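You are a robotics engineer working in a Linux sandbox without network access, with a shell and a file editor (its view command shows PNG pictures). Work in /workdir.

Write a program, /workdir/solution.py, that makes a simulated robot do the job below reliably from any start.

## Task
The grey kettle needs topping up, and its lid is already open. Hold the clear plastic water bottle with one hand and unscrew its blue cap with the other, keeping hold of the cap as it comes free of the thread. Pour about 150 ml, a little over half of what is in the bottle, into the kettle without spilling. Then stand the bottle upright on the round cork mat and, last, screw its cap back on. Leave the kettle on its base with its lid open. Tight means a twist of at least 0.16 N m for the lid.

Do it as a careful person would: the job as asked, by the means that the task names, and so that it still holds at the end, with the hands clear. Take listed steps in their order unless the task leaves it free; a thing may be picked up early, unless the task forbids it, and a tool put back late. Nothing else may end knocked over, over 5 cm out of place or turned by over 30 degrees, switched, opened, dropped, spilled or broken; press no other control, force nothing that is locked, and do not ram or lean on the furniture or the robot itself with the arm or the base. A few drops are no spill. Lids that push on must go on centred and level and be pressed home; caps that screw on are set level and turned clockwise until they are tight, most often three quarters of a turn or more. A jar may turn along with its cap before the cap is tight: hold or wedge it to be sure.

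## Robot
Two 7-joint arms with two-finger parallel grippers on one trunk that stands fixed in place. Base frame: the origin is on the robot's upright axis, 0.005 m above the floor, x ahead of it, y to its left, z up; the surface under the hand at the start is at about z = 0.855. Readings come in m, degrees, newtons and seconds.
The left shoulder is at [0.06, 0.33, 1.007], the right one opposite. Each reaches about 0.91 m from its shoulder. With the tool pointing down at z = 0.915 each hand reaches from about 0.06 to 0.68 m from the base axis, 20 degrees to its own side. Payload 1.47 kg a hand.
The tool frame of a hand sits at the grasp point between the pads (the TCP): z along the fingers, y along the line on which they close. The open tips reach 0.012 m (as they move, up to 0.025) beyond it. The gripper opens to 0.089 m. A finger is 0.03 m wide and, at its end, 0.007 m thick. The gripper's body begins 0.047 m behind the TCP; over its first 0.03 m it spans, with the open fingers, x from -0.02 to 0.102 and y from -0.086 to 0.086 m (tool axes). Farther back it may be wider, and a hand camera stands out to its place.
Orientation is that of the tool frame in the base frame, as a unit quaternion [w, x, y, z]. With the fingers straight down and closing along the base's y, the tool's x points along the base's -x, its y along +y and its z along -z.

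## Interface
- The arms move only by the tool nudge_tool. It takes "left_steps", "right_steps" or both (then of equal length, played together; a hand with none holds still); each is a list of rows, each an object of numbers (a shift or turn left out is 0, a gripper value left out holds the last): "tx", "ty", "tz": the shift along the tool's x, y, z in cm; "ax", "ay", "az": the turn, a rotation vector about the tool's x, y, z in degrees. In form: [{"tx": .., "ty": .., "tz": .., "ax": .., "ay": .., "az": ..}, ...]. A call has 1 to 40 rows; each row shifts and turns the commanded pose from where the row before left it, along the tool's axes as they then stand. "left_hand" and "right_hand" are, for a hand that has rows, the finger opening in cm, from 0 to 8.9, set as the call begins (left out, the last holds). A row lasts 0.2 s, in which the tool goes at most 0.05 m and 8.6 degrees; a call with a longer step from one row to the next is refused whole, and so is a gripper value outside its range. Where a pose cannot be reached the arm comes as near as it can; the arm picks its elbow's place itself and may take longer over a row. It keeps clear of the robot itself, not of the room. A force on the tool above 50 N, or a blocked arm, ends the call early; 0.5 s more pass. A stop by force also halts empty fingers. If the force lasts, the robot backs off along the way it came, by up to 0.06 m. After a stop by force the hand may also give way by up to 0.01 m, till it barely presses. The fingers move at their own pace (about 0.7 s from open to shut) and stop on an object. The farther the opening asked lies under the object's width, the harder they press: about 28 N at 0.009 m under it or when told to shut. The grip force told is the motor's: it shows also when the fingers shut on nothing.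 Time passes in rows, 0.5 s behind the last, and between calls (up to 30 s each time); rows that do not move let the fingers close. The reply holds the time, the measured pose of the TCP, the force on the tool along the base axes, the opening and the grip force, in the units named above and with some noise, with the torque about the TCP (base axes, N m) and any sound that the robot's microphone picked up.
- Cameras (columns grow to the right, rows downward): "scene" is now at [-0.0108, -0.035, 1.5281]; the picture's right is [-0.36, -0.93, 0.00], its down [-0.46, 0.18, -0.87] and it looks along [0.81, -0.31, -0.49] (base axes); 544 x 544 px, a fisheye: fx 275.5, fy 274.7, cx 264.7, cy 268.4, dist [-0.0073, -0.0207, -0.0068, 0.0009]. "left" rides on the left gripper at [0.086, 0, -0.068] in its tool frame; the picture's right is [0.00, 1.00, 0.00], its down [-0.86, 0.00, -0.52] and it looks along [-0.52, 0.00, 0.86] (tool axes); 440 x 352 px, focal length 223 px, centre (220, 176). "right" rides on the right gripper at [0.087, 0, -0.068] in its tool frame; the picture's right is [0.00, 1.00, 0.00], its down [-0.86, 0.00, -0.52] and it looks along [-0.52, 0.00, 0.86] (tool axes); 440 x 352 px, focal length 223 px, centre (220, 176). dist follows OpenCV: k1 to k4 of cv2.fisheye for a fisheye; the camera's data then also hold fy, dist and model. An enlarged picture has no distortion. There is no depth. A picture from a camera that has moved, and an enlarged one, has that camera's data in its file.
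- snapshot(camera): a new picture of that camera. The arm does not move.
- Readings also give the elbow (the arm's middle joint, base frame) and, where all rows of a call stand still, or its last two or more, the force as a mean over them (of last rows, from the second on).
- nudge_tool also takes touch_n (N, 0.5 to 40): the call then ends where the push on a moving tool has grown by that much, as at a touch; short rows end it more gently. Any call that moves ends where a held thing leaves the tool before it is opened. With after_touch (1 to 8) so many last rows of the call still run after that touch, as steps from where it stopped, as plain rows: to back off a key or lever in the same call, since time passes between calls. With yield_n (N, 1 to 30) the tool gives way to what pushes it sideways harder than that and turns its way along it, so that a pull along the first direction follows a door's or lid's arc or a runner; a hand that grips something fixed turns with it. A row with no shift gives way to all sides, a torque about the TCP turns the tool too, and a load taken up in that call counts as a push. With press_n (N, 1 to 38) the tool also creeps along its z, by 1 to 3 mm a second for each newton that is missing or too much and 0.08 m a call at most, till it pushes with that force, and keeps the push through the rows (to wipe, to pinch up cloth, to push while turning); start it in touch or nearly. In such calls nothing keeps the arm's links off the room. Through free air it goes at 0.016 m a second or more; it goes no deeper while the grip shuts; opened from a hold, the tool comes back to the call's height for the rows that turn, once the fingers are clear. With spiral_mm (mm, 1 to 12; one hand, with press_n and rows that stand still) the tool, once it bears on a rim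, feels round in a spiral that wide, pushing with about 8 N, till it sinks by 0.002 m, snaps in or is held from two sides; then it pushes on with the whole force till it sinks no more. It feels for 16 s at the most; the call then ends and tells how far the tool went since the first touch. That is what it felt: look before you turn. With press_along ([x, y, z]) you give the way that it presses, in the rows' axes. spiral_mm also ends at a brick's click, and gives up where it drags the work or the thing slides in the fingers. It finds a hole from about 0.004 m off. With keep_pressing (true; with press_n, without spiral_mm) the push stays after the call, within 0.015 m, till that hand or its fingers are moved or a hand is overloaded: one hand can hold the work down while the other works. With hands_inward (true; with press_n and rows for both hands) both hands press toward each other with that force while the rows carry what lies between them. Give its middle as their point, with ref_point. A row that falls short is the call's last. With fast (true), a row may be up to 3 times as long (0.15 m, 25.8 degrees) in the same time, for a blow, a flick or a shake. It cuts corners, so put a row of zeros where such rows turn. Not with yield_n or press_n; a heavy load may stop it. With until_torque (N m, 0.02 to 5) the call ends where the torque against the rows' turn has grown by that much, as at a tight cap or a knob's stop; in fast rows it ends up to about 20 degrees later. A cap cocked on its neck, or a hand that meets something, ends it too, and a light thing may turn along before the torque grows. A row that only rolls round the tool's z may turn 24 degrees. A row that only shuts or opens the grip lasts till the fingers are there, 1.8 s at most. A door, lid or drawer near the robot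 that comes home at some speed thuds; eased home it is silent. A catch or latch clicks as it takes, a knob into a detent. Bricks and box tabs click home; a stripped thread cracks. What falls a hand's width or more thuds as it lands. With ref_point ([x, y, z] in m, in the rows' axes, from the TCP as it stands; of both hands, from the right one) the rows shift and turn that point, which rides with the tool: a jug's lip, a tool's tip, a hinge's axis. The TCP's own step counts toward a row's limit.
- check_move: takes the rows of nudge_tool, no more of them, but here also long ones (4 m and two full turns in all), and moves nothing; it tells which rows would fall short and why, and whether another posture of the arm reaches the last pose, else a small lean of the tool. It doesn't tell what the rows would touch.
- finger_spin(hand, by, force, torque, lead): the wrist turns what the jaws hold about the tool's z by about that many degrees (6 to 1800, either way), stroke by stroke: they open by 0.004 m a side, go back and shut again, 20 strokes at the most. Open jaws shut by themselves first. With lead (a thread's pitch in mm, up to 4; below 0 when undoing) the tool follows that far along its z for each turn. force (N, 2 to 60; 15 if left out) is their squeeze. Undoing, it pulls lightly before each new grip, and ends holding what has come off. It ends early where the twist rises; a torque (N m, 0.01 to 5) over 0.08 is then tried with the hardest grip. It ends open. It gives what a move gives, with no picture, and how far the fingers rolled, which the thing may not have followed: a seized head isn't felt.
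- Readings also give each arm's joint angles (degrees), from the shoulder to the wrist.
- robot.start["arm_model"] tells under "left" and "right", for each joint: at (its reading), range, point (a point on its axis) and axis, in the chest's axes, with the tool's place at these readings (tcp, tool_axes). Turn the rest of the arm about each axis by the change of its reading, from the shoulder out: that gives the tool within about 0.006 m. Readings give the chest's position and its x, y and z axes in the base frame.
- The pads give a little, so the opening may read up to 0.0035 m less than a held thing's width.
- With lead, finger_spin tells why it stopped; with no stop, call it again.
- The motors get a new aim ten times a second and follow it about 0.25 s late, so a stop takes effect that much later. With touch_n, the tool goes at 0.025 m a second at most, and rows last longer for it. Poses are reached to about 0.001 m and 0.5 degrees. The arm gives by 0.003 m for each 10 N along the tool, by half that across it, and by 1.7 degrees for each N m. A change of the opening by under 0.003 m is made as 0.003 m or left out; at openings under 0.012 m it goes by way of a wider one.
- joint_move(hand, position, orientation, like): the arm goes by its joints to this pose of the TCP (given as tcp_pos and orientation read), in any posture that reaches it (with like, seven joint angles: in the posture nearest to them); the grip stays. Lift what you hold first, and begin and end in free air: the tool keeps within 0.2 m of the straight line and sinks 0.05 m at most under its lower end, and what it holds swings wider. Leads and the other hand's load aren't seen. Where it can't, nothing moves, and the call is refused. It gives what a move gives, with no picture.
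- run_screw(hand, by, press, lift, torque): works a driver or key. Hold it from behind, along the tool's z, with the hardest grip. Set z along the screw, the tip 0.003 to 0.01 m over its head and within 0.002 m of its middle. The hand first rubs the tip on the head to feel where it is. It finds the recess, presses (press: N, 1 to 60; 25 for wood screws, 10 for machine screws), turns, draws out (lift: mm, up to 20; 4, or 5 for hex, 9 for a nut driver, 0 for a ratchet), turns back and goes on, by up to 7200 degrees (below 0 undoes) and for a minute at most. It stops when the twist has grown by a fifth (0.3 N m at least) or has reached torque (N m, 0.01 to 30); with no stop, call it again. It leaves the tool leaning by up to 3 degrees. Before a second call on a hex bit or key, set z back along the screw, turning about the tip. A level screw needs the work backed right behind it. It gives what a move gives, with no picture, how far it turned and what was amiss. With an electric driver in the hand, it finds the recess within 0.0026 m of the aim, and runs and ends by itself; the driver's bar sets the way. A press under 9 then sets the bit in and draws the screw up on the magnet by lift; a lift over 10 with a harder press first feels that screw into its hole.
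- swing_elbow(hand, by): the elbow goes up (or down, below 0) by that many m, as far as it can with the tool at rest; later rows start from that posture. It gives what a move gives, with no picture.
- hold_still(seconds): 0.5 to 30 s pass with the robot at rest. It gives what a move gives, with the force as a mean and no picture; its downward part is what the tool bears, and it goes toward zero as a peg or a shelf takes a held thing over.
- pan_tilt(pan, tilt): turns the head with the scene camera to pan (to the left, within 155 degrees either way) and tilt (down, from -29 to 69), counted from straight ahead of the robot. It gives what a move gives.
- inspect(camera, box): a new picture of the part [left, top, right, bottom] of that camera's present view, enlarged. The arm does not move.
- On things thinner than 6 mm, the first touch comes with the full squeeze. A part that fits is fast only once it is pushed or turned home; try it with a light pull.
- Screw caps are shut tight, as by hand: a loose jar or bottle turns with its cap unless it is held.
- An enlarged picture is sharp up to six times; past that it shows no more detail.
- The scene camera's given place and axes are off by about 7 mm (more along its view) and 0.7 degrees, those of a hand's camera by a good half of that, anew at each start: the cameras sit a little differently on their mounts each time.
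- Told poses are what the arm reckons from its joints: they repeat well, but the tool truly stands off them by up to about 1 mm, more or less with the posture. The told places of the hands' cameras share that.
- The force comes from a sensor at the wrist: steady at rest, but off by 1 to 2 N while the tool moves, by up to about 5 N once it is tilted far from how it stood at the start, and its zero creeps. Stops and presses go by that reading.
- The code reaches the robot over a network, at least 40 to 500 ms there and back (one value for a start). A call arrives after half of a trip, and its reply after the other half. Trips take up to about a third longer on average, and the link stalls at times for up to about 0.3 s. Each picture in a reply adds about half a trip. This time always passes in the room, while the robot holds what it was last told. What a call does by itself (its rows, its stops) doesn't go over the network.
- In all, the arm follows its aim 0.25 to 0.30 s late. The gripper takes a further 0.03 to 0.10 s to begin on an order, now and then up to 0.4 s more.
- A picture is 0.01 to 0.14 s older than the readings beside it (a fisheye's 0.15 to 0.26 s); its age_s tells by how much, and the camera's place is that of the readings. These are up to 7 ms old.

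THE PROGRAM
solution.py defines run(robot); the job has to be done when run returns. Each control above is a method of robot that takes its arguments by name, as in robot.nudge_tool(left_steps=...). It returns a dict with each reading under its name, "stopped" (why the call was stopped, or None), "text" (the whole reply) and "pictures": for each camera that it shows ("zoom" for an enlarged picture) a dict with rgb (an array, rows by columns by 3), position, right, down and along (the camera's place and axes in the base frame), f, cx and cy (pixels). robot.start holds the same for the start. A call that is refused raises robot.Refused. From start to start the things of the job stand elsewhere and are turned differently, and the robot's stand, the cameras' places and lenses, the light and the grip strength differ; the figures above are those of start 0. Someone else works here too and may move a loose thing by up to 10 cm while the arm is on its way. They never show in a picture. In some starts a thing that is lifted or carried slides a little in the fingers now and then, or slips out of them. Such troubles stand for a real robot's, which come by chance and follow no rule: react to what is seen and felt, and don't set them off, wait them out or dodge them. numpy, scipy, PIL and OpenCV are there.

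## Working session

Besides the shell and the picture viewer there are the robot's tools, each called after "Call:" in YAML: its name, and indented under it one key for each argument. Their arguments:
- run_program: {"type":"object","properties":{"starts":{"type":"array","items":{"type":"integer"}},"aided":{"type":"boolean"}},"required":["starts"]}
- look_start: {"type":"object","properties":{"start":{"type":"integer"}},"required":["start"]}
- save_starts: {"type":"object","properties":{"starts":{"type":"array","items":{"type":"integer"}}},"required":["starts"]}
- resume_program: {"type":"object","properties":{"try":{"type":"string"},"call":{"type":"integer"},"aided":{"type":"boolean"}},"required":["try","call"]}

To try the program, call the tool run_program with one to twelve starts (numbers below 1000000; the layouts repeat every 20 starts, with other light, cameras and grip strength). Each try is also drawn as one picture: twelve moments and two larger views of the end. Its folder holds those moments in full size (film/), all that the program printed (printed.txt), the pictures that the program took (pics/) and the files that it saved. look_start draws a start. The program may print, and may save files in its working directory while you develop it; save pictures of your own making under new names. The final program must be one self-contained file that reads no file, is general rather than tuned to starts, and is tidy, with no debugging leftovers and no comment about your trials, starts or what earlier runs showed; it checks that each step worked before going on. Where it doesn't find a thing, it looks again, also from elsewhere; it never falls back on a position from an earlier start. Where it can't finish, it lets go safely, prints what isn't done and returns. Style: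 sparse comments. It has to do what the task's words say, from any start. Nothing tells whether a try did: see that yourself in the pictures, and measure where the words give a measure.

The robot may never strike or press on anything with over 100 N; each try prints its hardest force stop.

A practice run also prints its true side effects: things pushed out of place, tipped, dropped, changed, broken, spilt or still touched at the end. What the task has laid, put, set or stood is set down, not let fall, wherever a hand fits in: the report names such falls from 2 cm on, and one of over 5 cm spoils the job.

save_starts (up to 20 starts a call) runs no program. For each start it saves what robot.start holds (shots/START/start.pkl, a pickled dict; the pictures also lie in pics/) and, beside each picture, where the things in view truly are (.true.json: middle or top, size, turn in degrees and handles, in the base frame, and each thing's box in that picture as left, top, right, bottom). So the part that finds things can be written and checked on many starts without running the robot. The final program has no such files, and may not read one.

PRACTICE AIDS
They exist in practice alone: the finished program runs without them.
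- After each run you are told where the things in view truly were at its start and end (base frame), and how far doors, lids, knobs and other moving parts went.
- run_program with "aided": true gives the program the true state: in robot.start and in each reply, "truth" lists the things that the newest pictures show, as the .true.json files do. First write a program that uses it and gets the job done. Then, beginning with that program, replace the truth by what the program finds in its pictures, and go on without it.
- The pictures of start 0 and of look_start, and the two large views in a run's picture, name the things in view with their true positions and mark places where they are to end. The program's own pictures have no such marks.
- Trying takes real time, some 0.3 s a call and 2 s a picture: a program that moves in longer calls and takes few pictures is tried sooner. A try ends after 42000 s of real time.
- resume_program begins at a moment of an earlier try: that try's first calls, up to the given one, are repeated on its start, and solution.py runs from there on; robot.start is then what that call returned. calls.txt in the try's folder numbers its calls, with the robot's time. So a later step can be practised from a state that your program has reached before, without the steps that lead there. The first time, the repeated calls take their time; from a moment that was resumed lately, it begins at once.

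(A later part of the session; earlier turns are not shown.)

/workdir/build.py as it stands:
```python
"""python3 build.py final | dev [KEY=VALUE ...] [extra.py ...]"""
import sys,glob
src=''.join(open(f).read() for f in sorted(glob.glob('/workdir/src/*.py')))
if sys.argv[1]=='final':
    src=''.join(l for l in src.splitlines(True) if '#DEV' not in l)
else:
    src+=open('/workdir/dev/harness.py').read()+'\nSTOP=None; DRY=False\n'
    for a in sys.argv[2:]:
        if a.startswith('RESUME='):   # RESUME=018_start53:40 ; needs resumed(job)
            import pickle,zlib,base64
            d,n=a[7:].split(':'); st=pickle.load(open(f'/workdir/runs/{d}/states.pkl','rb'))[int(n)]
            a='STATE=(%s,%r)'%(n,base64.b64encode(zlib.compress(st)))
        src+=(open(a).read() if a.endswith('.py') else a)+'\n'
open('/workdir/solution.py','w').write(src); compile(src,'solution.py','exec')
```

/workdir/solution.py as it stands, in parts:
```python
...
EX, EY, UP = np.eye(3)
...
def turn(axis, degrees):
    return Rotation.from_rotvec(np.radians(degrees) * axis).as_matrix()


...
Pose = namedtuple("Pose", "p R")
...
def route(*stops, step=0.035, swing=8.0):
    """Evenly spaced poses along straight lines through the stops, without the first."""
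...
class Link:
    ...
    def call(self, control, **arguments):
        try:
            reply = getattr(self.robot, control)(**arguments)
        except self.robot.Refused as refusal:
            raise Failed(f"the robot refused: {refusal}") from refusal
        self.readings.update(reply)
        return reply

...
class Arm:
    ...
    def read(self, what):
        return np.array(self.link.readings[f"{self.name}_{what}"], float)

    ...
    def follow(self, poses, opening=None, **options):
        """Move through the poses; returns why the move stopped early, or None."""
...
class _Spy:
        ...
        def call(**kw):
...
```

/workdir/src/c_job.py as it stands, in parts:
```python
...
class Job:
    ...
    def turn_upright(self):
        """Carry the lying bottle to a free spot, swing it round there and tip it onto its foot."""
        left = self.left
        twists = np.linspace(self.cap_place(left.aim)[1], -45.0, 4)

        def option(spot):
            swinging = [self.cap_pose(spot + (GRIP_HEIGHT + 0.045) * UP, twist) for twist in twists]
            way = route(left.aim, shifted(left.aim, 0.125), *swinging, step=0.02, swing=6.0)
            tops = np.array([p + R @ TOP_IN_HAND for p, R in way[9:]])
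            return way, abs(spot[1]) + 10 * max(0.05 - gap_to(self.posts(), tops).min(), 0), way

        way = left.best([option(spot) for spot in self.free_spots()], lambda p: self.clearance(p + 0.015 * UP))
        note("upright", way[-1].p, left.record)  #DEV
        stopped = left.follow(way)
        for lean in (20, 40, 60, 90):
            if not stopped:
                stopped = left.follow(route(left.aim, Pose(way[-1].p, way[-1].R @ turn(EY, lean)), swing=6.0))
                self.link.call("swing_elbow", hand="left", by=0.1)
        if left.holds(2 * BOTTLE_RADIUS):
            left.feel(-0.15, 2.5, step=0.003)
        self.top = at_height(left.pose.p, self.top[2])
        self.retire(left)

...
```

Call:
run_program:
  starts: [269,289,449]
  aided: true

```text
start 269: the program ran to its end; ended at 82 s after 43 calls; force stops 0; side effects: big water bottle is still touched; picture: runs/037_start269/film.png
truly, at the start (base frame, m): large water bottle middle [0.383, -0.179, 0.904], turned 154.0 degrees; kettle middle [0.629, -0.162, 0.983], turned -84.0 degrees; cork trivet middle [0.516, 0.181, 0.875], turned 105.0 degrees; kettle lid middle [0.632, -0.183, 1.141], turned to 82.0 degrees (shut 0.0, open 82.0); lid middle [0.33, -0.289, 0.904], turned 154.0 degrees; left curtain middle [0.753, -0.08, 1.487], its own corners [[0.695, 0.351, 1.042], [0.782, -0.518, 1.037], [0.8, -0.519, 1.94], [0.713, 0.341, 1.939]], 5% lying open
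truly, at the end (base frame, m): large water bottle middle [0.404, 0.03, 0.994], turned -103.0 degrees; kettle middle [0.629, -0.162, 0.983], turned -84.0 degrees; cork trivet middle [0.516, 0.181, 0.875], turned 105.0 degrees; lid middle [0.404, 0.03, 1.116], turned -103.0 degrees; kettle switch middle [0.535, -0.195, 0.907], turned to 0.0 degrees (shut 0.0, open 14.0); kettle base middle [0.625, -0.13, 0.88], turned -84.0 degrees; kitchen top drawer middle [0.513, -0.166, 0.728], slid to 0.0 (shut 0.0, open 0.384); kettle lid middle [0.632, -0.183, 1.141], turned to 82.0 degrees (shut 0.0, open 82.0); kettle base cord middle [0.771, 0.06, 0.875]; water heater gas cock middle [0.746, 0.636, 1.214], turned to -0.0 degrees (shut 0.0, open 90.0)
truly, parts that move: kettle lid turns from 0 (shut) to 82 (open) degrees: 82 at the start, 82 to 82 on the way, 82 at the end; water heater igniter button slides from 0 (shut) to 2 (open) mm: -0 at the start, -0 to -0 on the way, -0 at the end; water heater knob turns from 0 (shut) to 170 (open) degrees: 0 at the start, 0 to 0 on the way, 0 at the end; water heater gas cock turns from 0 (shut) to 90 (open) degrees: -0 at the start, -0 to -0 on the way, -0 at the end; kettle switch turns from 0 (shut) to 14 (open) degrees: 0 at the start, 0 to 0 on the way, 0 at the end; kitchen top drawer slides from 0 (shut) to 384 (open) mm: 0 at the start, 0 to 0 on the way, 0 at the end; cooker front left knob turns from 0 (shut) to 160 (open) degrees: 0 at the start, 0 to 0 on the way, 0 at the end; kitchen third drawer slides from 0 (shut) to 384 (open) mm: 0 at the start, 0 to 0 on the way, 0 at the end

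start 289: the program ran to its end; ended at 146 s after 58 calls; force stops 0; side effects: big water bottle is still touched; picture: runs/037_start289/film.png
truly, at the start (base frame, m): large water bottle middle [0.494, -0.099, 0.904], turned 143.0 degrees; kettle middle [0.627, -0.16, 0.984], turned -85.0 degrees; cork trivet middle [0.515, 0.181, 0.876], turned 105.0 degrees; kettle lid middle [0.63, -0.182, 1.142], turned to 82.0 degrees (shut 0.0, open 82.0)
truly, at the end (base frame, m): large water bottle middle [0.403, 0.029, 0.995], turned 167.0 degrees; kettle middle [0.627, -0.16, 0.984], turned -85.0 degrees; cork trivet middle [0.515, 0.181, 0.876], turned 105.0 degrees; lid middle [0.404, 0.029, 1.117], turned 167.0 degrees; kettle switch middle [0.533, -0.193, 0.908], turned to 0.0 degrees (shut 0.0, open 14.0); kettle base middle [0.624, -0.129, 0.881], turned -85.0 degrees; kitchen top drawer middle [0.513, -0.166, 0.729], slid to 0.0 (shut 0.0, open 0.384); kettle lid middle [0.63, -0.182, 1.142], turned to 82.0 degrees (shut 0.0, open 82.0); kettle base cord middle [0.771, 0.06, 0.875]; water heater gas cock middle [0.746, 0.637, 1.215], turned to -0.0 degrees (shut 0.0, open 90.0)
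truly, parts that move: kettle lid turns from 0 (shut) to 82 (open) degrees: 82 at the start, 82 to 82 on the way, 82 at the end; water heater gas cock turns from 0 (shut) to 90 (open) degrees: -0 at the start, -0 to -0 on the way, -0 at the end; kettle switch turns from 0 (shut) to 14 (open) degrees: 0 at the start, 0 to 0 on the way, 0 at the end; kitchen top drawer slides from 0 (shut) to 384 (open) mm: 0 at the start, 0 to 0 on the way, 0 at the end; cooker front left knob turns from 0 (shut) to 160 (open) degrees: 0 at the start, 0 to 0 on the way, 0 at the end; kitchen third drawer slides from 0 (shut) to 384 (open) mm: 0 at the start, 0 to 0 on the way, 0 at the end; cooker back left knob turns from 0 (shut) to 160 (open) degrees: 0 at the start, 0 to 0 on the way, 0 at the end; water heater igniter button slides from 0 (shut) to 2 (open) mm: -0 at the start, -0 to -0 on the way, -0 at the end

start 449: the program ran to its end; ended at 96 s after 43 calls; force stops 0; side effects: big water bottle is still touched; picture: runs/037_start449/film.png
truly, at the start (base frame, m): large water bottle middle [0.544, 0.384, 0.899], turned -2.0 degrees; kettle middle [0.627, -0.16, 0.978], turned -85.0 degrees; cork trivet middle [0.515, 0.181, 0.87], turned 105.0 degrees; kettle lid middle [0.63, -0.182, 1.136], turned to 82.0 degrees (shut 0.0, open 82.0); left curtain middle [0.753, -0.08, 1.482], its own corners [[0.695, 0.351, 1.037], [0.782, -0.517, 1.032], [0.8, -0.519, 1.935], [0.713, 0.341, 1.934]], 5% lying open; kettle switch middle [0.533, -0.193, 0.902], turned to 0.0 degrees (shut 0.0, open 14.0)
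truly, at the end (base frame, m): large water bottle middle [0.405, 0.033, 0.989], turned 77.0 degrees; kettle middle [0.627, -0.16, 0.978], turned -85.0 degrees; cork trivet middle [0.515, 0.181, 0.87], turned 105.0 degrees; lid middle [0.405, 0.033, 1.111], turned 77.0 degrees; kettle switch middle [0.533, -0.193, 0.902], turned to 0.0 degrees (shut 0.0, open 14.0); kettle base middle [0.624, -0.129, 0.875], turned -85.0 degrees; kitchen top drawer middle [0.513, -0.166, 0.723], slid to 0.0 (shut 0.0, open 0.384); kettle lid middle [0.63, -0.182, 1.136], turned to 82.0 degrees (shut 0.0, open 82.0); kettle base cord middle [0.771, 0.06, 0.87]; water heater gas cock middle [0.746, 0.637, 1.209], turned to -0.0 degrees (shut 0.0, open 90.0)
truly, parts that move: kettle lid turns from 0 (shut) to 82 (open) degrees: 82 at the start, 82 to 82 on the way, 82 at the end; kettle switch turns from 0 (shut) to 14 (open) degrees: 0 at the start, 0 to 0 on the way, 0 at the end; water heater knob turns from 0 (shut) to 170 (open) degrees: 0 at the start, 0 to 0 on the way, 0 at the end; water heater gas cock turns from 0 (shut) to 90 (open) degrees: -0 at the start, -0 to -0 on the way, -0 at the end; kitchen top drawer slides from 0 (shut) to 384 (open) mm: 0 at the start, 0 to 0 on the way, 0 at the end
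```

```bash
cd /workdir && for n in 269 289 449; do grep -v "^      T" runs/037_start$n/log.txt | grep -A15 upright | cut -c1-190 | sed 's/M \[[^]]*\]//'; echo; done
```

```text
  * upright [0.4   0.03  1.017] 0.97
17 nudge_ left=20 t 42.2 w14 [0.3998, 0.0306, 1.0177] F [-0.1, 0.1, -4.3]  o 0.0647 q [-48, 32, 106, 112, -31, 79, -20]
18 nudge_ left=4 t 43.6 w5 [0.3994, 0.0307, 1.0182] F [-0.1, 0.3, -3.5]  o 0.0647 q [-63, 48, 115, 127, -36, 62, -19]
19 swing_ by=0.1 t 45.1 w5 [0.3996, 0.0297, 1.017] F [-0.4, 0.5, -3.6]  o 0.0647 q [-101, 19, 140, 128, 3, 52, -49] !! ['left hand out of reach, approached as far as th
20 nudge_ left=4 t 46.5 w4 [0.3999, 0.0298, 1.0179] F [-0.2, 0.1, -2.9]  o 0.0647 q [-97, 31, 132, 141, 14, 35, -62]
21 swing_ by=0.1 t 47.7 w3 [0.4002, 0.03, 1.0174] F [-0.1, 0.4, -3.3]  o 0.0647 q [-113, 24, 147, 140, 30, 39, -74] !! ['left hand out of reach, approached as far as th
22 nudge_ left=4 t 49.1 w4 [0.4003, 0.0301, 1.0178] F [0.2, 0.6, -3.3]  o 0.0647 q [-100, 32, 130, 147, 54, 31, -101]
23 swing_ by=0.1 t 50.5 w5 [0.4002, 0.03, 1.0178] F [0.5, 0.4, -2.8]  o 0.0647 q [-133, 21, 158, 145, 71, 46, -111] !! ['left hand out of reach, approached as far as the
24 nudge_ left=5 t 52.1 w6 [0.4001, 0.0305, 1.0176] F [1.0, 0.0, -2.3]  o 0.0647 q [-123, 10, 136, 150, 99, 74, -144]
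25 swing_ by=0.1 t 53.0 w3 [0.4, 0.0302, 1.0177] F [1.1, -0.2, -2.5]  o 0.0647 q [-123, 10, 136, 150, 99, 74, -144] !! ['left hand out of reach, approached as far as the 
26 nudge_ touch_n=2.5 left=40 t 57.2 w15 [0.4001, 0.0306, 0.9713] F [0.6, -0.3, -2.4]  o 0.0647 q [-121, -2, 132, 150, 103, 84, -151] !! ["stopped in row 18 (left hand):
27 nudge_ left_hand=8.9 left=1 t 58.2 w6 [0.4002, 0.0305, 0.9711] F [0.8, -0.28, 1.1]  o 0.0884 q [-121, -2, 132, 150, 103, 84, -151]
28 nudge_ left=10 t 60.8 w10 [0.3966, 0.0796, 1.1935] F [1.0, -0.3, 1.9]  o 0.0884 q [-132, 37, 146, 142, 80, 61, -112]
29 nudge_ left=21 t 65.7 w20 [0.3593, 0.4309, 1.2897] F [-0.3, -0.4, 0.2]  o 0.0884 q [-142, 20, 144, 75, -14, 121, 15]
30 joint_  t 69.4 w14 [0.36, 0.4299, 1.29] F [0.0, 0.0, -0.4]  o 0.0884 q [-13, -15, -4, 76, -1, 119, 1]
31 snapsh camera=scene t None w1 !! ['taken']

  * upright [0.4   0.03  1.017] 0.97
32 nudge_ left=19 t 102.0 w17 [0.3988, 0.0285, 1.0172] F [-0.3, 0.1, -3.8]  o 0.0647 q [-44, -24, 74, 113, 24, 76, -64]
33 nudge_ left=4 t 103.7 w6 [0.3985, 0.0287, 1.0174] F [0.0, 0.0, -3.8]  o 0.0647 q [-28, -26, 54, 126, 43, 66, -78]
34 swing_ by=0.1 t 105.1 w4 [0.399, 0.029, 1.0169] F [-0.1, 0.3, -3.9]  o 0.0647 q [-8, -18, 39, 127, 33, 60, -71] !! ['left hand out of reach, approached as far as the
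35 nudge_ left=4 t 106.8 w5 [0.3985, 0.0285, 1.0173] F [0.1, 0.0, -3.9]  o 0.0647 q [-2, -22, 28, 137, 58, 55, -92]
36 swing_ by=0.1 t 107.9 w3 [0.3984, 0.0283, 1.0172] F [0.2, 0.0, -3.9]  o 0.0647 q [-2, -22, 28, 137, 57, 55, -92] !! ['left hand out of reach, approached as far as the a
37 nudge_ left=4 t 109.6 w5 [0.3986, 0.0285, 1.0168] F [0.4, -0.1, -4.1]  o 0.0647 q [2, -20, 19, 144, 81, 59, -115]
38 swing_ by=0.1 t 110.7 w3 [0.3987, 0.0283, 1.0172] F [0.5, -0.1, -3.9]  o 0.0647 q [2, -20, 19, 144, 81, 59, -115] !! ['left hand out of reach, approached as far as t
39 nudge_ left=5 t 112.6 w6 [0.3989, 0.0287, 1.0173] F [0.8, -0.3, -4.0]  o 0.0647 q [2, -8, 10, 150, 103, 82, -143]
40 swing_ by=0.1 t 113.8 w3 [0.3987, 0.0286, 1.0172] F [0.8, -0.2, -4.3]  o 0.0647 q [2, -8, 10, 150, 103, 82, -143] !! ['left hand out of reach, approached as far as t
41 nudge_ touch_n=2.5 left=40 t 118.3 w14 [0.3987, 0.029, 0.9698] F [0.4, 0.0, -3.7]  o 0.0647 q [2, 1, 10, 150, 103, 82, -152] !! ["stopped in row 19 (left hand): the 
42 nudge_ left_hand=8.9 left=1 t 119.5 w5 [0.3985, 0.0287, 0.9702] F [0.61, 0.14, -0.57]  o 0.0884 q [2, 1, 10, 150, 103, 82, -152]
43 nudge_ left=11 t 122.6 w11 [0.3947, 0.0787, 1.1942] F [1.0, -0.1, 0.4]  o 0.0884 q [-2, -29, 3, 142, 93, 86, -113]
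44 nudge_ left=21 t 127.7 w19 [0.3568, 0.4294, 1.291] F [-0.9, 0.0, 0.5]  o 0.0884 q [-38, -16, 14, 76, 4, 119, -5]
45 joint_  t 129.2 w7 [0.3603, 0.4301, 1.2897] F [-0.2, 0.0, 0.4]  o 0.0884 q [-13, -14, -4, 76, -1, 119, 1]
46 snapsh camera=scene t None w1 !! ['taken']

  * upright [0.4   0.03  1.017] 0.97
17 nudge_ left=40 t 50.5 w29 [0.4002, 0.0302, 1.0161] F [-0.4, -0.1, -4.3]  o 0.0655 q [6, -5, 34, 114, 3, 71, -48]
18 nudge_ left=4 t 52.2 w6 [0.4011, 0.0299, 1.0161] F [-0.4, -0.5, -3.9]  o 0.0655 q [4, -16, 28, 127, 28, 58, -68]
19 swing_ by=0.1 t 53.4 w3 [0.4011, 0.0299, 1.0161] F [-0.1, -0.4, -3.9]  o 0.0655 q [4, -16, 28, 127, 28, 58, -68] !! ['left hand out of reach, approached as far as th
20 nudge_ left=4 t 55.0 w5 [0.3998, 0.0297, 1.0164] F [-0.3, -0.1, -4.3]  o 0.0655 q [9, -20, 18, 137, 54, 52, -90]
21 swing_ by=0.1 t 56.1 w4 [0.4001, 0.0298, 1.0164] F [-0.2, -0.2, -4.3]  o 0.0655 q [9, -20, 18, 137, 54, 52, -90] !! ['left hand out of reach, approached as far as the
22 nudge_ left=4 t 57.7 w6 [0.4002, 0.0298, 1.0163] F [0.1, 0.0, -4.5]  o 0.0655 q [12, -19, 9, 144, 78, 56, -114]
23 swing_ by=0.1 t 58.9 w3 [0.4003, 0.0296, 1.0162] F [-0.1, -0.1, -4.5]  o 0.0655 q [12, -19, 9, 144, 78, 56, -114] !! ['left hand out of reach, approached as far as t
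24 nudge_ left=5 t 60.7 w6 [0.401, 0.0304, 1.0161] F [-0.2, -0.1, -3.9]  o 0.0655 q [12, -7, -1, 150, 102, 81, -144]
25 swing_ by=0.1 t 61.8 w3 [0.4004, 0.0301, 1.0163] F [0.0, -0.3, -4.0]  o 0.0655 q [12, -7, -1, 150, 102, 81, -144] !! ['left hand out of reach, approached as far as th
26 nudge_ touch_n=2.5 left=40 t 66.8 w16 [0.4005, 0.0303, 0.9616] F [-0.2, -0.2, -4.0]  o 0.0655 q [12, 3, -1, 149, 103, 83, -153] !! ["stopped in row 21 (left hand): t
27 nudge_ left_hand=8.9 left=1 t 68.0 w4 [0.4005, 0.0302, 0.9619] F [-0.09, -0.13, -1.09]  o 0.0889 q [12, 3, -1, 149, 103, 83, -153]
28 nudge_ left=11 t 71.0 w12 [0.397, 0.0797, 1.1938] F [-0.2, -0.1, -0.1]  o 0.0889 q [7, -28, -4, 142, 91, 82, -114]
29 nudge_ left=21 t 76.2 w19 [0.3594, 0.4302, 1.2906] F [-0.3, -0.6, -0.2]  o 0.0889 q [-30, -15, 8, 76, 2, 119, -3]
30 joint_  t 77.6 w6 [0.36, 0.4302, 1.29] F [-0.4, -0.5, -0.2]  o 0.0889 q [-15, -14, -3, 76, -1, 119, 0]
31 snapsh camera=scene t None w1 !! ['taken']
```

```bash
cd /workdir && python3 - <<'E'
s=open('src/c_job.py').read()
s=s.replace('''                stopped = left.follow(route(left.aim, Pose(way[-1].p, way[-1].R @ turn(EY, lean)), swing=6.0))
                self.link.call("swing_elbow", hand="left", by=0.1)
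''','''                self.link.call("swing_elbow", hand="left", by=0.1)
                stopped = left.follow(route(left.aim, Pose(way[-1].p, way[-1].R @ turn(EY, lean)), swing=6.0))
''').replace("swing it round there and tip it onto its foot.","swing it round and, elbow high, tip it onto its foot.")
open('src/c_job.py','w').write(s)
E
python3 build.py final; grep -n "DEV\|note(\|DRY\|open(" solution.py; awk 'length>120' solution.py; wc -l solution.py; python3 -m pyflakes solution.py 2>&1 | head; grep -n "#" solution.py | cut -c1-130; rm -rf src_run038; cp -r src src_run038; cp solution.py solution_run038.py
```

```text
1418 solution.py
python3.13: No module named pyflakes
16:LEFT_LIMIT = 0.67           # of the free part of the counter
18:CAP_TOP = 0.2535            # over the bottle's foot; "top" is this point, cap on or off
30:FINGER_REACH = 0.025        # of the shut tips beyond the TCP
32:GRIP_HEIGHT = 0.10          # of the right TCP over the bottle's foot
33:CAP_DEPTH = 0.012           # of the cap's top beyond the left TCP
35:CARRY_HEIGHT = 0.038        # of the bottle's foot over the counter
39:ML_PER_DEGREE = 25.0        # that a further tilt lifts above the lip
40:WEIR = 0.029                # v ml above the lip run off at WEIR * v ** 1.5 ml a second
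41:TILT_LEAD = 0.12            # seconds by which a new tilt takes effect before its move ends
52:# ---------------------------------------------------------------- geometry
129:# ------------------------------------------------------------------ vision
371:# ------------------------------------------------------------------- poses
415:# -------------------------------------------------------------------- arms
579:# ------------------------------------------------------------------- water
620:# --------------------------------------------------------------------- job
632:SEATED_RISE = 0.006         # a cap higher than this over its tight seat rests on the lip
633:TURNING_LEAN = 55.0         # from which the left hand can give a loose cap a quarter turn
647:    # Looking
729:        farthest = 0.44 if outward > 0 else 0.52        # a water heater hangs on the left
733:    # Keeping clear
774:    # Taking the bottle
825:    # Standing it up if it lies on its side
922:    # Carrying it
1033:    # Pouring
1098:    # Screwing the cap
1253:    # Getting a slipped cap back
1379:    # Giving up
```

Call:
run_program:
  starts: [642,644,647,649,650,652,653,655,657,659,660,669]

```text
start 642: the program ran to its end; ended at 148 s after 100 calls; force stops 0; side effects: none; picture: runs/038_start642/film.png
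truly, at the start (base frame, m): large water bottle middle [0.535, 0.06, 0.987], turned 9.0 degrees; kettle middle [0.571, -0.252, 0.976], turned -92.0 degrees; cork trivet middle [0.332, 0.112, 0.868], turned -60.0 degrees; lid middle [0.535, 0.06, 1.109], turned 9.0 degrees; kettle lid middle [0.571, -0.274, 1.134], turned to 82.0 degrees (shut 0.0, open 82.0)
truly, at the end (base frame, m): large water bottle middle [0.328, 0.11, 0.999], turned 12.0 degrees; kettle middle [0.571, -0.252, 0.976], turned -92.0 degrees; cork trivet middle [0.332, 0.112, 0.868], turned -60.0 degrees; lid middle [0.328, 0.11, 1.121], turned -38.0 degrees; water heater igniter button middle [0.666, 0.592, 1.382], slid to -0.0 (shut 0.0, open 0.002); water heater knob middle [0.662, 0.687, 1.382], turned to 0.0 degrees (shut 0.0, open 170.0); kettle lid middle [0.571, -0.273, 1.134], turned to 81.9 degrees (shut 0.0, open 82.0); water heater gas cock middle [0.786, 0.525, 1.207], turned to -0.0 degrees (shut 0.0, open 90.0)
truly, parts that move: kettle lid turns from 0 (shut) to 82 (open) degrees: 82 at the start, 81.9 to 82 on the way, 81.9 at the end; water heater igniter button slides from 0 (shut) to 2 (open) mm: -0 at the start, -0 to -0 on the way, -0 at the end; water heater knob turns from 0 (shut) to 170 (open) degrees: 0 at the start, 0 to 0 on the way, 0 at the end; kettle switch turns from 0 (shut) to 14 (open) degrees: 0 at the start, 0 to 0 on the way, 0 at the end; water heater gas cock turns from 0 (shut) to 90 (open) degrees: -0 at the start, -0 to -0 on the way, -0 at the end; kitchen top drawer slides from 0 (shut) to 384 (open) mm: 0 at the start, 0 to 0 on the way, 0 at the end; cooker gas cock turns from 0 (shut) to 90 (open) degrees: 90 at the start, 90 to 90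 on the way, 90 at the end; kitchen third drawer slides from 0 (shut) to 384 (open) mm: 0 at the start, 0 to 0 on the way, 0 at the end
Poured about 149 ml.

start 644: the program ran to its end; ended at 130 s after 97 calls; force stops 0; side effects: none; picture: runs/038_start644/film.png
truly, at the start (base frame, m): large water bottle middle [0.422, -0.032, 0.99], turned -53.0 degrees; kettle middle [0.658, -0.17, 0.978], turned -87.0 degrees; cork trivet middle [0.416, 0.214, 0.871], turned 126.0 degrees; lid middle [0.422, -0.032, 1.112], turned -53.0 degrees; kettle lid middle [0.66, -0.192, 1.137], turned to 82.0 degrees (shut 0.0, open 82.0)
truly, at the end (base frame, m): large water bottle middle [0.419, 0.214, 1.002], turned -50.0 degrees; kettle middle [0.658, -0.17, 0.978], turned -87.0 degrees; cork trivet middle [0.416, 0.214, 0.871], turned 126.0 degrees; lid middle [0.419, 0.214, 1.124], turned -62.0 degrees; water heater igniter button middle [0.69, 0.678, 1.385], slid to -0.0 (shut 0.0, open 0.002); kettle lid middle [0.66, -0.192, 1.137], turned to 81.9 degrees (shut 0.0, open 82.0)
truly, parts that move: kettle lid turns from 0 (shut) to 82 (open) degrees: 82 at the start, 81.9 to 82 on the way, 81.9 at the end; water heater igniter button slides from 0 (shut) to 2 (open) mm: -0 at the start, -0 to -0 on the way, -0 at the end; kettle switch turns from 0 (shut) to 14 (open) degrees: 0 at the start, 0 to 0 on the way, 0 at the end; kitchen top drawer slides from 0 (shut) to 384 (open) mm: 0 at the start, 0 to 0 on the way, 0 at the end; kitchen third drawer slides from 0 (shut) to 384 (open) mm: 0 at the start, 0 to 0 on the way, 0 at the end; cooker gas cock turns from 0 (shut) to 90 (open) degrees: 90 at the start, 90 to 90 on the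 way, 90 at the end
Poured about 152 ml.

start 647: the program ran to its end; ended at 167 s after 98 calls; force stops 0; side effects: none; picture: runs/038_start647/film.png
truly, at the start (base frame, m): large water bottle middle [0.342, 0.015, 0.977], turned 92.0 degrees; kettle middle [0.577, -0.262, 0.965], turned -91.0 degrees; cork trivet middle [0.418, 0.292, 0.858], turned -60.0 degrees; lid middle [0.342, 0.015, 1.099], turned 92.0 degrees; kettle lid middle [0.577, -0.284, 1.124], turned to 82.0 degrees (shut 0.0, open 82.0)
truly, at the end (base frame, m): large water bottle middle [0.418, 0.295, 0.989], turned 94.0 degrees; kettle middle [0.577, -0.262, 0.965], turned -91.0 degrees; cork trivet middle [0.418, 0.292, 0.858], turned -60.0 degrees; lid middle [0.418, 0.295, 1.111], turned 98.0 degrees; water heater igniter button middle [0.666, 0.582, 1.372], slid to -0.0 (shut 0.0, open 0.002); seedling crate middle [0.8, 0.387, 1.027], turned -91.0 degrees; plastic beaker middle [0.738, 0.118, 0.912], turned -91.0 degrees; water heater gas cock middle [0.786, 0.516, 1.197], turned to -0.0 degrees (shut 0.0, open 90.0)
truly, parts that move: kettle lid turns from 0 (shut) to 82 (open) degrees: 82 at the start, 82 to 82 on the way, 82 at the end; water heater igniter button slides from 0 (shut) to 2 (open) mm: -0 at the start, -0 to -0 on the way, -0 at the end; water heater knob turns from 0 (shut) to 170 (open) degrees: 0 at the start, 0 to 0 on the way, 0 at the end; water heater pilot gas button slides from 0 (shut) to 2 (open) mm: -0 at the start, -0 to -0 on the way, -0 at the end; water heater gas cock turns from 0 (shut) to 90 (open) degrees: -0 at the start, -0 to -0 on the way, -0 at the end; kettle switch turns from 0 (shut) to 14 (open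) degrees: 0 at the start, 0 to 0 on the way, 0 at the end; kitchen top drawer slides from 0 (shut) to 384 (open) mm: 0 at the start, 0 to 0 on the way, 0 at the end; kitchen third drawer slides from 0 (shut) to 384 (open) mm: 0 at the start, 0 to 0 on the way, 0 at the end
Poured about 148 ml.

start 649: the program ran to its end; ended at 316 s after 204 calls; force stops 0; side effects: none; picture: runs/038_start649/film.png
truly, at the start (base frame, m): large water bottle middle [0.435, 0.131, 0.895], turned 170.0 degrees; kettle middle [0.627, -0.161, 0.974], turned -85.0 degrees; cork trivet middle [0.537, 0.174, 0.866], turned 105.0 degrees; kettle lid middle [0.63, -0.182, 1.132], turned to 82.0 degrees (shut 0.0, open 82.0); lid middle [0.413, 0.011, 0.895], turned 170.0 degrees
truly, at the end (base frame, m): large water bottle middle [0.54, 0.178, 0.997], turned -154.0 degrees; kettle middle [0.627, -0.161, 0.974], turned -85.0 degrees; cork trivet middle [0.538, 0.175, 0.866], turned 105.0 degrees; lid middle [0.54, 0.178, 1.119], turned 125.0 degrees; kettle lid middle [0.63, -0.182, 1.132], turned to 81.9 degrees (shut 0.0, open 82.0); kettle base cord middle [0.771, 0.06, 0.866]; left curtain middle [0.753, -0.08, 1.478], its own corners [[0.695, 0.351, 1.033], [0.782, -0.518, 1.028], [0.8, -0.519, 1.931], [0.713, 0.341, 1.93]], 5% lying open; plastic beaker middle [0.807, 0.276, 0.92], turned -85.0 degrees; kettle base middle [0.624, -0.129, 0.871], turned -85.0 degrees; kettle switch middle [0.533, -0.194, 0.898], turned to 0.0 degrees (shut 0.0, open 14.0)
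truly, parts that move: kettle lid turns from 0 (shut) to 82 (open) degrees: 82 at the start, 81.9 to 82 on the way, 81.9 at the end; water heater igniter button slides from 0 (shut) to 2 (open) mm: -0 at the start, -0 to -0 on the way, -0 at the end; water heater knob turns from 0 (shut) to 170 (open) degrees: 0 at the start, 0 to 0 on the way, 0 at the end; water heater gas cock turns from 0 (shut) to 90 (open) degrees: -0 at the start, -0 to -0 on the way, -0 at the end; kettle switch turns from 0 (shut) to 14 (open) degrees: 0 at the start, 0 to 0 on the way, 0 at the end; kitchen top drawer slides from 0 (shut) to 384 (open) mm: 0 at the start, 0 to 0 on the way, 0 at the end; pan cupboard right door turns from 0 (shut) to 100 (open) degrees: 0 at the start, 0 to 0 on the way, 0 at the end; cooker gas cock turns from 0 (shut) to 90 (open) degrees: 90 at the start, 90 to 90 on the way, 90 at the end
Looking whether the bottle lies on its side.
Poured about 150 ml.
Taking the cap again: the cap slid in the fingers.

start 650: the program ran to its end; ended at 204 s after 147 calls; force stops 0; side effects: none; picture: runs/038_start650/film.png
truly, at the start (base frame, m): large water bottle middle [0.415, -0.044, 0.986], turned 45.0 degrees; kettle middle [0.643, -0.224, 0.975], turned -90.0 degrees; cork trivet middle [0.418, 0.194, 0.867], turned 172.0 degrees; lid middle [0.415, -0.044, 1.108], turned 45.0 degrees; kettle lid middle [0.644, -0.246, 1.133], turned to 82.0 degrees (shut 0.0, open 82.0)
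truly, at the end (base frame, m): large water bottle middle [0.417, 0.196, 0.998], turned 41.0 degrees; kettle middle [0.643, -0.224, 0.975], turned -90.0 degrees; cork trivet middle [0.418, 0.194, 0.867], turned 172.0 degrees; lid middle [0.417, 0.196, 1.12], turned 144.0 degrees; water heater igniter button middle [0.72, 0.621, 1.381], slid to -0.0 (shut 0.0, open 0.002)
truly, parts that move: kettle lid turns from 0 (shut) to 82 (open) degrees: 82 at the start, 81.9 to 82 on the way, 81.9 at the end; water heater igniter button slides from 0 (shut) to 2 (open) mm: -0 at the start, -0 to -0 on the way, -0 at the end; kettle switch turns from 0 (shut) to 14 (open) degrees: 0 at the start, 0 to 0 on the way, 0 at the end; kitchen top drawer slides from 0 (shut) to 384 (open) mm: 0 at the start, 0 to 0 on the way, 0 at the end; pan cupboard right door turns from 0 (shut) to 100 (open) degrees: 0 at the start, 0 to 0 on the way, 0 at the end
Taking the cap again: the cap slid in the fingers.
Poured about 149 ml.

start 652: the program ran to its end; ended at 140 s after 107 calls; force stops 0; side effects: none; picture: runs/038_start652/film.png
truly, at the start (base frame, m): large water bottle middle [0.559, 0.086, 0.985], turned 157.0 degrees; kettle middle [0.616, -0.195, 0.974], turned -91.0 degrees; cork trivet middle [0.411, 0.346, 0.866], turned 73.0 degrees; lid middle [0.559, 0.086, 1.107], turned 157.0 degrees; kettle lid middle [0.616, -0.216, 1.132], turned to 82.0 degrees (shut 0.0, open 82.0)
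truly, at the end (base frame, m): large water bottle middle [0.409, 0.343, 0.997], turned -172.0 degrees; kettle middle [0.616, -0.195, 0.974], turned -91.0 degrees; cork trivet middle [0.411, 0.346, 0.866], turned 73.0 degrees; lid middle [0.409, 0.343, 1.119], turned -138.0 degrees; water heater igniter button middle [0.703, 0.65, 1.38], slid to -0.0 (shut 0.0, open 0.002); plastic beaker middle [0.735, 0.187, 0.92], turned -91.0 degrees
truly, parts that move: kettle lid turns from 0 (shut) to 82 (open) degrees: 82 at the start, 82 to 82 on the way, 82 at the end; water heater igniter button slides from 0 (shut) to 2 (open) mm: -0 at the start, -0 to -0 on the way, -0 at the end; kettle switch turns from 0 (shut) to 14 (open) degrees: 0 at the start, 0 to 0 on the way, 0 at the end; kitchen top drawer slides from 0 (shut) to 384 (open) mm: 0 at the start, 0 to 0 on the way, 0 at the end; water heater gas cock turns from 0 (shut) to 90 (open) degrees: -0 at the start, -0 to -0 on the way, -0 at the end; cooker gas cock turns from 0 (shut) to 90 (open) degrees: 90 at the start, 90 to 90 on the way, 90 at the end
Poured about 149 ml.

start 653: the program ran to its end; ended at 131 s after 102 calls; force stops 0; side effects: none; picture: runs/038_start653/film.png
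truly, at the start (base frame, m): large water bottle middle [0.319, 0.139, 0.985], turned -131.0 degrees; kettle middle [0.577, -0.272, 0.974], turned -94.0 degrees; cork trivet middle [0.465, 0.181, 0.866], turned 178.0 degrees; lid middle [0.319, 0.139, 1.107], turned -131.0 degrees; kettle lid middle [0.576, -0.294, 1.132], turned to 82.0 degrees (shut 0.0, open 82.0)
truly, at the end (base frame, m): large water bottle middle [0.469, 0.184, 0.997], turned -123.0 degrees; kettle middle [0.577, -0.272, 0.974], turned -94.0 degrees; cork trivet middle [0.465, 0.181, 0.866], turned 178.0 degrees; lid middle [0.469, 0.184, 1.119], turned -148.0 degrees; water heater igniter button middle [0.712, 0.565, 1.38], slid to -0.0 (shut 0.0, open 0.002); plastic beaker middle [0.737, 0.1, 0.92], turned -94.0 degrees; water heater knob middle [0.713, 0.66, 1.38], turned to 0.0 degrees (shut 0.0, open 170.0); kettle lid middle [0.576, -0.294, 1.132], turned to 81.9 degrees (shut 0.0, open 82.0)
truly, parts that move: kettle lid turns from 0 (shut) to 82 (open) degrees: 82 at the start, 81.9 to 82 on the way, 81.9 at the end; water heater knob turns from 0 (shut) to 170 (open) degrees: 0 at the start, 0 to 0 on the way, 0 at the end; kettle switch turns from 0 (shut) to 14 (open) degrees: 0 at the start, 0 to 0 on the way, 0 at the end; water heater igniter button slides from 0 (shut) to 2 (open) mm: -0 at the start, -0 to -0 on the way, -0 at the end; water heater gas cock turns from 0 (shut) to 90 (open) degrees: -0 at the start, -0 to -0 on the way, -0 at the end; kitchen top drawer slides from 0 (shut) to 384 (open) mm: 0 at the start, 0 to 0 on the way, 0 at the end; kitchen third drawer slides from 0 (shut) to 384 (open) mm: 0 at the start, 0 to 0 on the way, 0 at the end
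Poured about 150 ml.

start 655: the program ran to its end; ended at 158 s after 94 calls; force stops 0; side effects: none; picture: runs/038_start655/film.png
truly, at the start (base frame, m): large water bottle middle [0.337, -0.038, 0.976], turned 72.0 degrees; kettle middle [0.611, -0.22, 0.965], turned -91.0 degrees; cork trivet middle [0.573, 0.23, 0.857], turned 59.0 degrees; lid middle [0.337, -0.038, 1.098], turned 72.0 degrees; kettle lid middle [0.611, -0.242, 1.123], turned to 82.0 degrees (shut 0.0, open 82.0)
truly, at the end (base frame, m): large water bottle middle [0.575, 0.232, 0.988], turned 62.0 degrees; kettle middle [0.611, -0.22, 0.965], turned -91.0 degrees; cork trivet middle [0.573, 0.23, 0.857], turned 59.0 degrees; lid middle [0.575, 0.232, 1.11], turned 81.0 degrees; plastic beaker middle [0.769, 0.16, 0.911], turned -91.0 degrees; water heater igniter button middle [0.703, 0.624, 1.371], slid to -0.0 (shut 0.0, open 0.002); seedling crate middle [0.837, 0.428, 1.027], turned -91.0 degrees; kettle lid middle [0.611, -0.242, 1.123], turned to 81.9 degrees (shut 0.0, open 82.0); kettle base cord middle [0.779, -0.017, 0.857]
truly, parts that move: kettle lid turns from 0 (shut) to 82 (open) degrees: 82 at the start, 81.9 to 82 on the way, 81.9 at the end; water heater igniter button slides from 0 (shut) to 2 (open) mm: -0 at the start, -0 to -0 on the way, -0 at the end; kettle switch turns from 0 (shut) to 14 (open) degrees: 0 at the start, 0 to 0 on the way, 0 at the end; kitchen top drawer slides from 0 (shut) to 384 (open) mm: 0 at the start, 0 to 0 on the way, 0 at the end; water heater gas cock turns from 0 (shut) to 90 (open) degrees: -0 at the start, -0 to -0 on the way, -0 at the end; cooker gas cock turns from 0 (shut) to 90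 (open) degrees: 90 at the start, 90 to 90 on the way, 90 at the end
Poured about 150 ml.

start 657: the program ran to its end; ended at 213 s after 146 calls; force stops 0; side effects: none; picture: runs/038_start657/film.png
truly, at the start (base frame, m): large water bottle middle [0.383, -0.061, 0.991], turned 165.0 degrees; kettle middle [0.596, -0.187, 0.979], turned -89.0 degrees; cork trivet middle [0.432, 0.417, 0.872], turned 0.0 degrees; lid middle [0.383, -0.061, 1.113], turned 165.0 degrees; kettle lid middle [0.597, -0.209, 1.138], turned to 82.0 degrees (shut 0.0, open 82.0); kettle switch middle [0.499, -0.212, 0.904], turned to 0.0 degrees (shut 0.0, open 14.0)
truly, at the end (base frame, m): large water bottle middle [0.435, 0.415, 1.003], turned 168.0 degrees; kettle middle [0.596, -0.187, 0.979], turned -89.0 degrees; cork trivet middle [0.432, 0.417, 0.872], turned 0.0 degrees; lid middle [0.435, 0.415, 1.125], turned -111.0 degrees; water heater gas cock middle [0.782, 0.597, 1.211], turned to -0.0 degrees (shut 0.0, open 90.0); seedling crate middle [0.8, 0.469, 1.041], turned -89.0 degrees; pot lid middle [0.528, 0.661, 0.884], turned -89.0 degrees
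truly, parts that move: kettle lid turns from 0 (shut) to 82 (open) degrees: 82 at the start, 81.9 to 82 on the way, 81.9 at the end; kettle switch turns from 0 (shut) to 14 (open) degrees: 0 at the start, 0 to 0 on the way, 0 at the end; water heater igniter button slides from 0 (shut) to 2 (open) mm: -0 at the start, -0 to -0 on the way, -0 at the end; kitchen top drawer slides from 0 (shut) to 384 (open) mm: 0 at the start, 0 to 0 on the way, 0 at the end; kitchen third drawer slides from 0 (shut) to 384 (open) mm: 0 at the start, 0 to 0 on the way, 0 at the end; water heater gas cock turns from 0 (shut) to 90 (open) degrees: -0 at the start, -0 to -0 on the way, -0 at the end; cooker gas cock turns from 0 (shut) to 90 (open) degrees: 90 at the start, 90 to 90 on the way, 90 at the end; pan cupboard right door turns from 0 (shut) to 100 (open) degrees: 0 at the start, 0 to 0 on the way, 0 at the end
Poured about 151 ml.
Taking the cap again: the cap slid in the fingers.

start 659: the program ran to its end; ended at 162 s after 94 calls; force stops 0; side effects: none; picture: runs/038_start659/film.png
truly, at the start (base frame, m): large water bottle middle [0.34, -0.1, 0.993], turned 70.0 degrees; kettle middle [0.617, -0.216, 0.981], turned -91.0 degrees; cork trivet middle [0.49, 0.174, 0.874], turned -63.0 degrees; lid middle [0.34, -0.1, 1.115], turned 70.0 degrees; kettle lid middle [0.617, -0.238, 1.14], turned to 82.0 degrees (shut 0.0, open 82.0)
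truly, at the end (base frame, m): large water bottle middle [0.49, 0.181, 1.005], turned 63.0 degrees; kettle middle [0.617, -0.216, 0.981], turned -91.0 degrees; cork trivet middle [0.49, 0.174, 0.874], turned -63.0 degrees; lid middle [0.49, 0.181, 1.127], turned 72.0 degrees; kettle lid middle [0.617, -0.237, 1.14], turned to 81.9 degrees (shut 0.0, open 82.0); water heater igniter button middle [0.709, 0.628, 1.388], slid to -0.0 (shut 0.0, open 0.002); plastic beaker middle [0.801, 0.164, 0.928], turned -91.0 degrees
truly, parts that move: kettle lid turns from 0 (shut) to 82 (open) degrees: 82 at the start, 81.9 to 82 on the way, 81.9 at the end; water heater igniter button slides from 0 (shut) to 2 (open) mm: -0 at the start, -0 to -0 on the way, -0 at the end; kettle switch turns from 0 (shut) to 14 (open) degrees: 0 at the start, 0 to 0 on the way, 0 at the end; kitchen top drawer slides from 0 (shut) to 384 (open) mm: 0 at the start, 0 to 0 on the way, 0 at the end; cooker front left knob turns from 0 (shut) to 160 (open) degrees: 0 at the start, 0 to 0 on the way, 0 at the end; kitchen third drawer slides from 0 (shut) to 384 (open) mm: 0 at the start, 0 to 0 on the way, 0 at the end; cooker gas cock turns from 0 (shut) to 90 (open) degrees: 90 at the start, 90 to 90 on the way, 90 at the end
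Poured about 150 ml.

start 660: the program ran to its end; ended at 145 s after 108 calls; force stops 0; side effects: none; picture: runs/038_start660/film.png
truly, at the start (base frame, m): large water bottle middle [0.549, -0.025, 0.992], turned -75.0 degrees; kettle middle [0.565, -0.309, 0.981], turned -93.0 degrees; cork trivet middle [0.407, 0.201, 0.873], turned -28.0 degrees; lid middle [0.549, -0.025, 1.114], turned -75.0 degrees; kettle lid middle [0.565, -0.331, 1.139], turned to 82.0 degrees (shut 0.0, open 82.0)
truly, at the end (base frame, m): large water bottle middle [0.408, 0.2, 1.004], turned -43.0 degrees; kettle middle [0.565, -0.309, 0.981], turned -93.0 degrees; cork trivet middle [0.407, 0.202, 0.873], turned -28.0 degrees; lid middle [0.408, 0.2, 1.126], turned -40.0 degrees; water heater igniter button middle [0.685, 0.531, 1.387], slid to -0.0 (shut 0.0, open 0.002); plastic beaker middle [0.655, 0.07, 0.927], turned -93.0 degrees; water heater knob middle [0.684, 0.626, 1.387], turned to 0.0 degrees (shut 0.0, open 170.0); flower pot middle [0.435, 0.749, 1.033], turned -93.0 degrees; water heater pilot gas button middle [0.694, 0.686, 1.387], slid to -0.0 (shut 0.0, open 0.002)
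truly, parts that move: kettle lid turns from 0 (shut) to 82 (open) degrees: 82 at the start, 81.9 to 82 on the way, 81.9 at the end; water heater igniter button slides from 0 (shut) to 2 (open) mm: -0 at the start, -0 to -0 on the way, -0 at the end; water heater knob turns from 0 (shut) to 170 (open) degrees: 0 at the start, 0 to 0 on the way, 0 at the end; kettle switch turns from 0 (shut) to 14 (open) degrees: 0 at the start, 0 to 0 on the way, 0 at the end; water heater pilot gas button slides from 0 (shut) to 2 (open) mm: -0 at the start, -0 to -0 on the way, -0 at the end; cooker gas cock turns from 0 (shut) to 90 (open) degrees: 90 at the start, 90 to 90 on the way, 90 at the end; kitchen top drawer slides from 0 (shut) to 384 (open) mm: 0 at the start, 0 to 0 on the way, 0 at the end; water heater gas cock turns from 0 (shut) to 90 (open) degrees: -0 at the start, -0 to -0 on the way, -0 at the end
Poured about 153 ml.

start 669: the program ran to its end; ended at 219 s after 148 calls; force stops 0; side effects: none; picture: runs/038_start669/film.png
truly, at the start (base frame, m): large water bottle middle [0.453, -0.004, 0.887], turned 68.0 degrees; kettle middle [0.627, -0.161, 0.966], turned -85.0 degrees; cork trivet middle [0.516, 0.181, 0.859], turned 105.0 degrees; kettle lid middle [0.63, -0.182, 1.125], turned to 82.0 degrees (shut 0.0, open 82.0)
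truly, at the end (base frame, m): large water bottle middle [0.514, 0.178, 0.99], turned -26.0 degrees; kettle middle [0.627, -0.161, 0.966], turned -85.0 degrees; cork trivet middle [0.516, 0.181, 0.859], turned 105.0 degrees; lid middle [0.514, 0.178, 1.112], turned -26.0 degrees; kettle lid middle [0.63, -0.182, 1.125], turned to 81.9 degrees (shut 0.0, open 82.0); kettle base cord middle [0.771, 0.06, 0.858]; left curtain middle [0.753, -0.08, 1.471], its own corners [[0.695, 0.351, 1.026], [0.782, -0.518, 1.02], [0.8, -0.519, 1.923], [0.713, 0.341, 1.923]], 5% lying open; kettle base middle [0.624, -0.129, 0.864], turned -85.0 degrees; water heater knob middle [0.604, 0.782, 1.373], turned to 0.0 degrees (shut 0.0, open 170.0); kettle switch middle [0.533, -0.194, 0.891], turned to 0.0 degrees (shut 0.0, open 14.0); plastic beaker middle [0.807, 0.276, 0.913], turned -85.0 degrees
truly, parts that move: kettle lid turns from 0 (shut) to 82 (open) degrees: 82 at the start, 81.9 to 82 on the way, 81.9 at the end; water heater igniter button slides from 0 (shut) to 2 (open) mm: -0 at the start, -0 to -0 on the way, -0 at the end; water heater knob turns from 0 (shut) to 170 (open) degrees: 0 at the start, 0 to 0 on the way, 0 at the end; water heater gas cock turns from 0 (shut) to 90 (open) degrees: -0 at the start, -0 to -0 on the way, -0 at the end; kettle switch turns from 0 (shut) to 14 (open) degrees: 0 at the start, 0 to 0 on the way, 0 at the end; kitchen top drawer slides from 0 (shut) to 384 (open) mm: 0 at the start, 0 to 0 on the way, 0 at the end; kitchen third drawer slides from 0 (shut) to 384 (open) mm: 0 at the start, 0 to 0 on the way, 0 at the end; cooker gas cock turns from 0 (shut) to 90 (open) degrees: 90 at the start, 90 to 90 on the way, 90 at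 the end
Looking whether the bottle lies on its side.
Poured about 151 ml.
```

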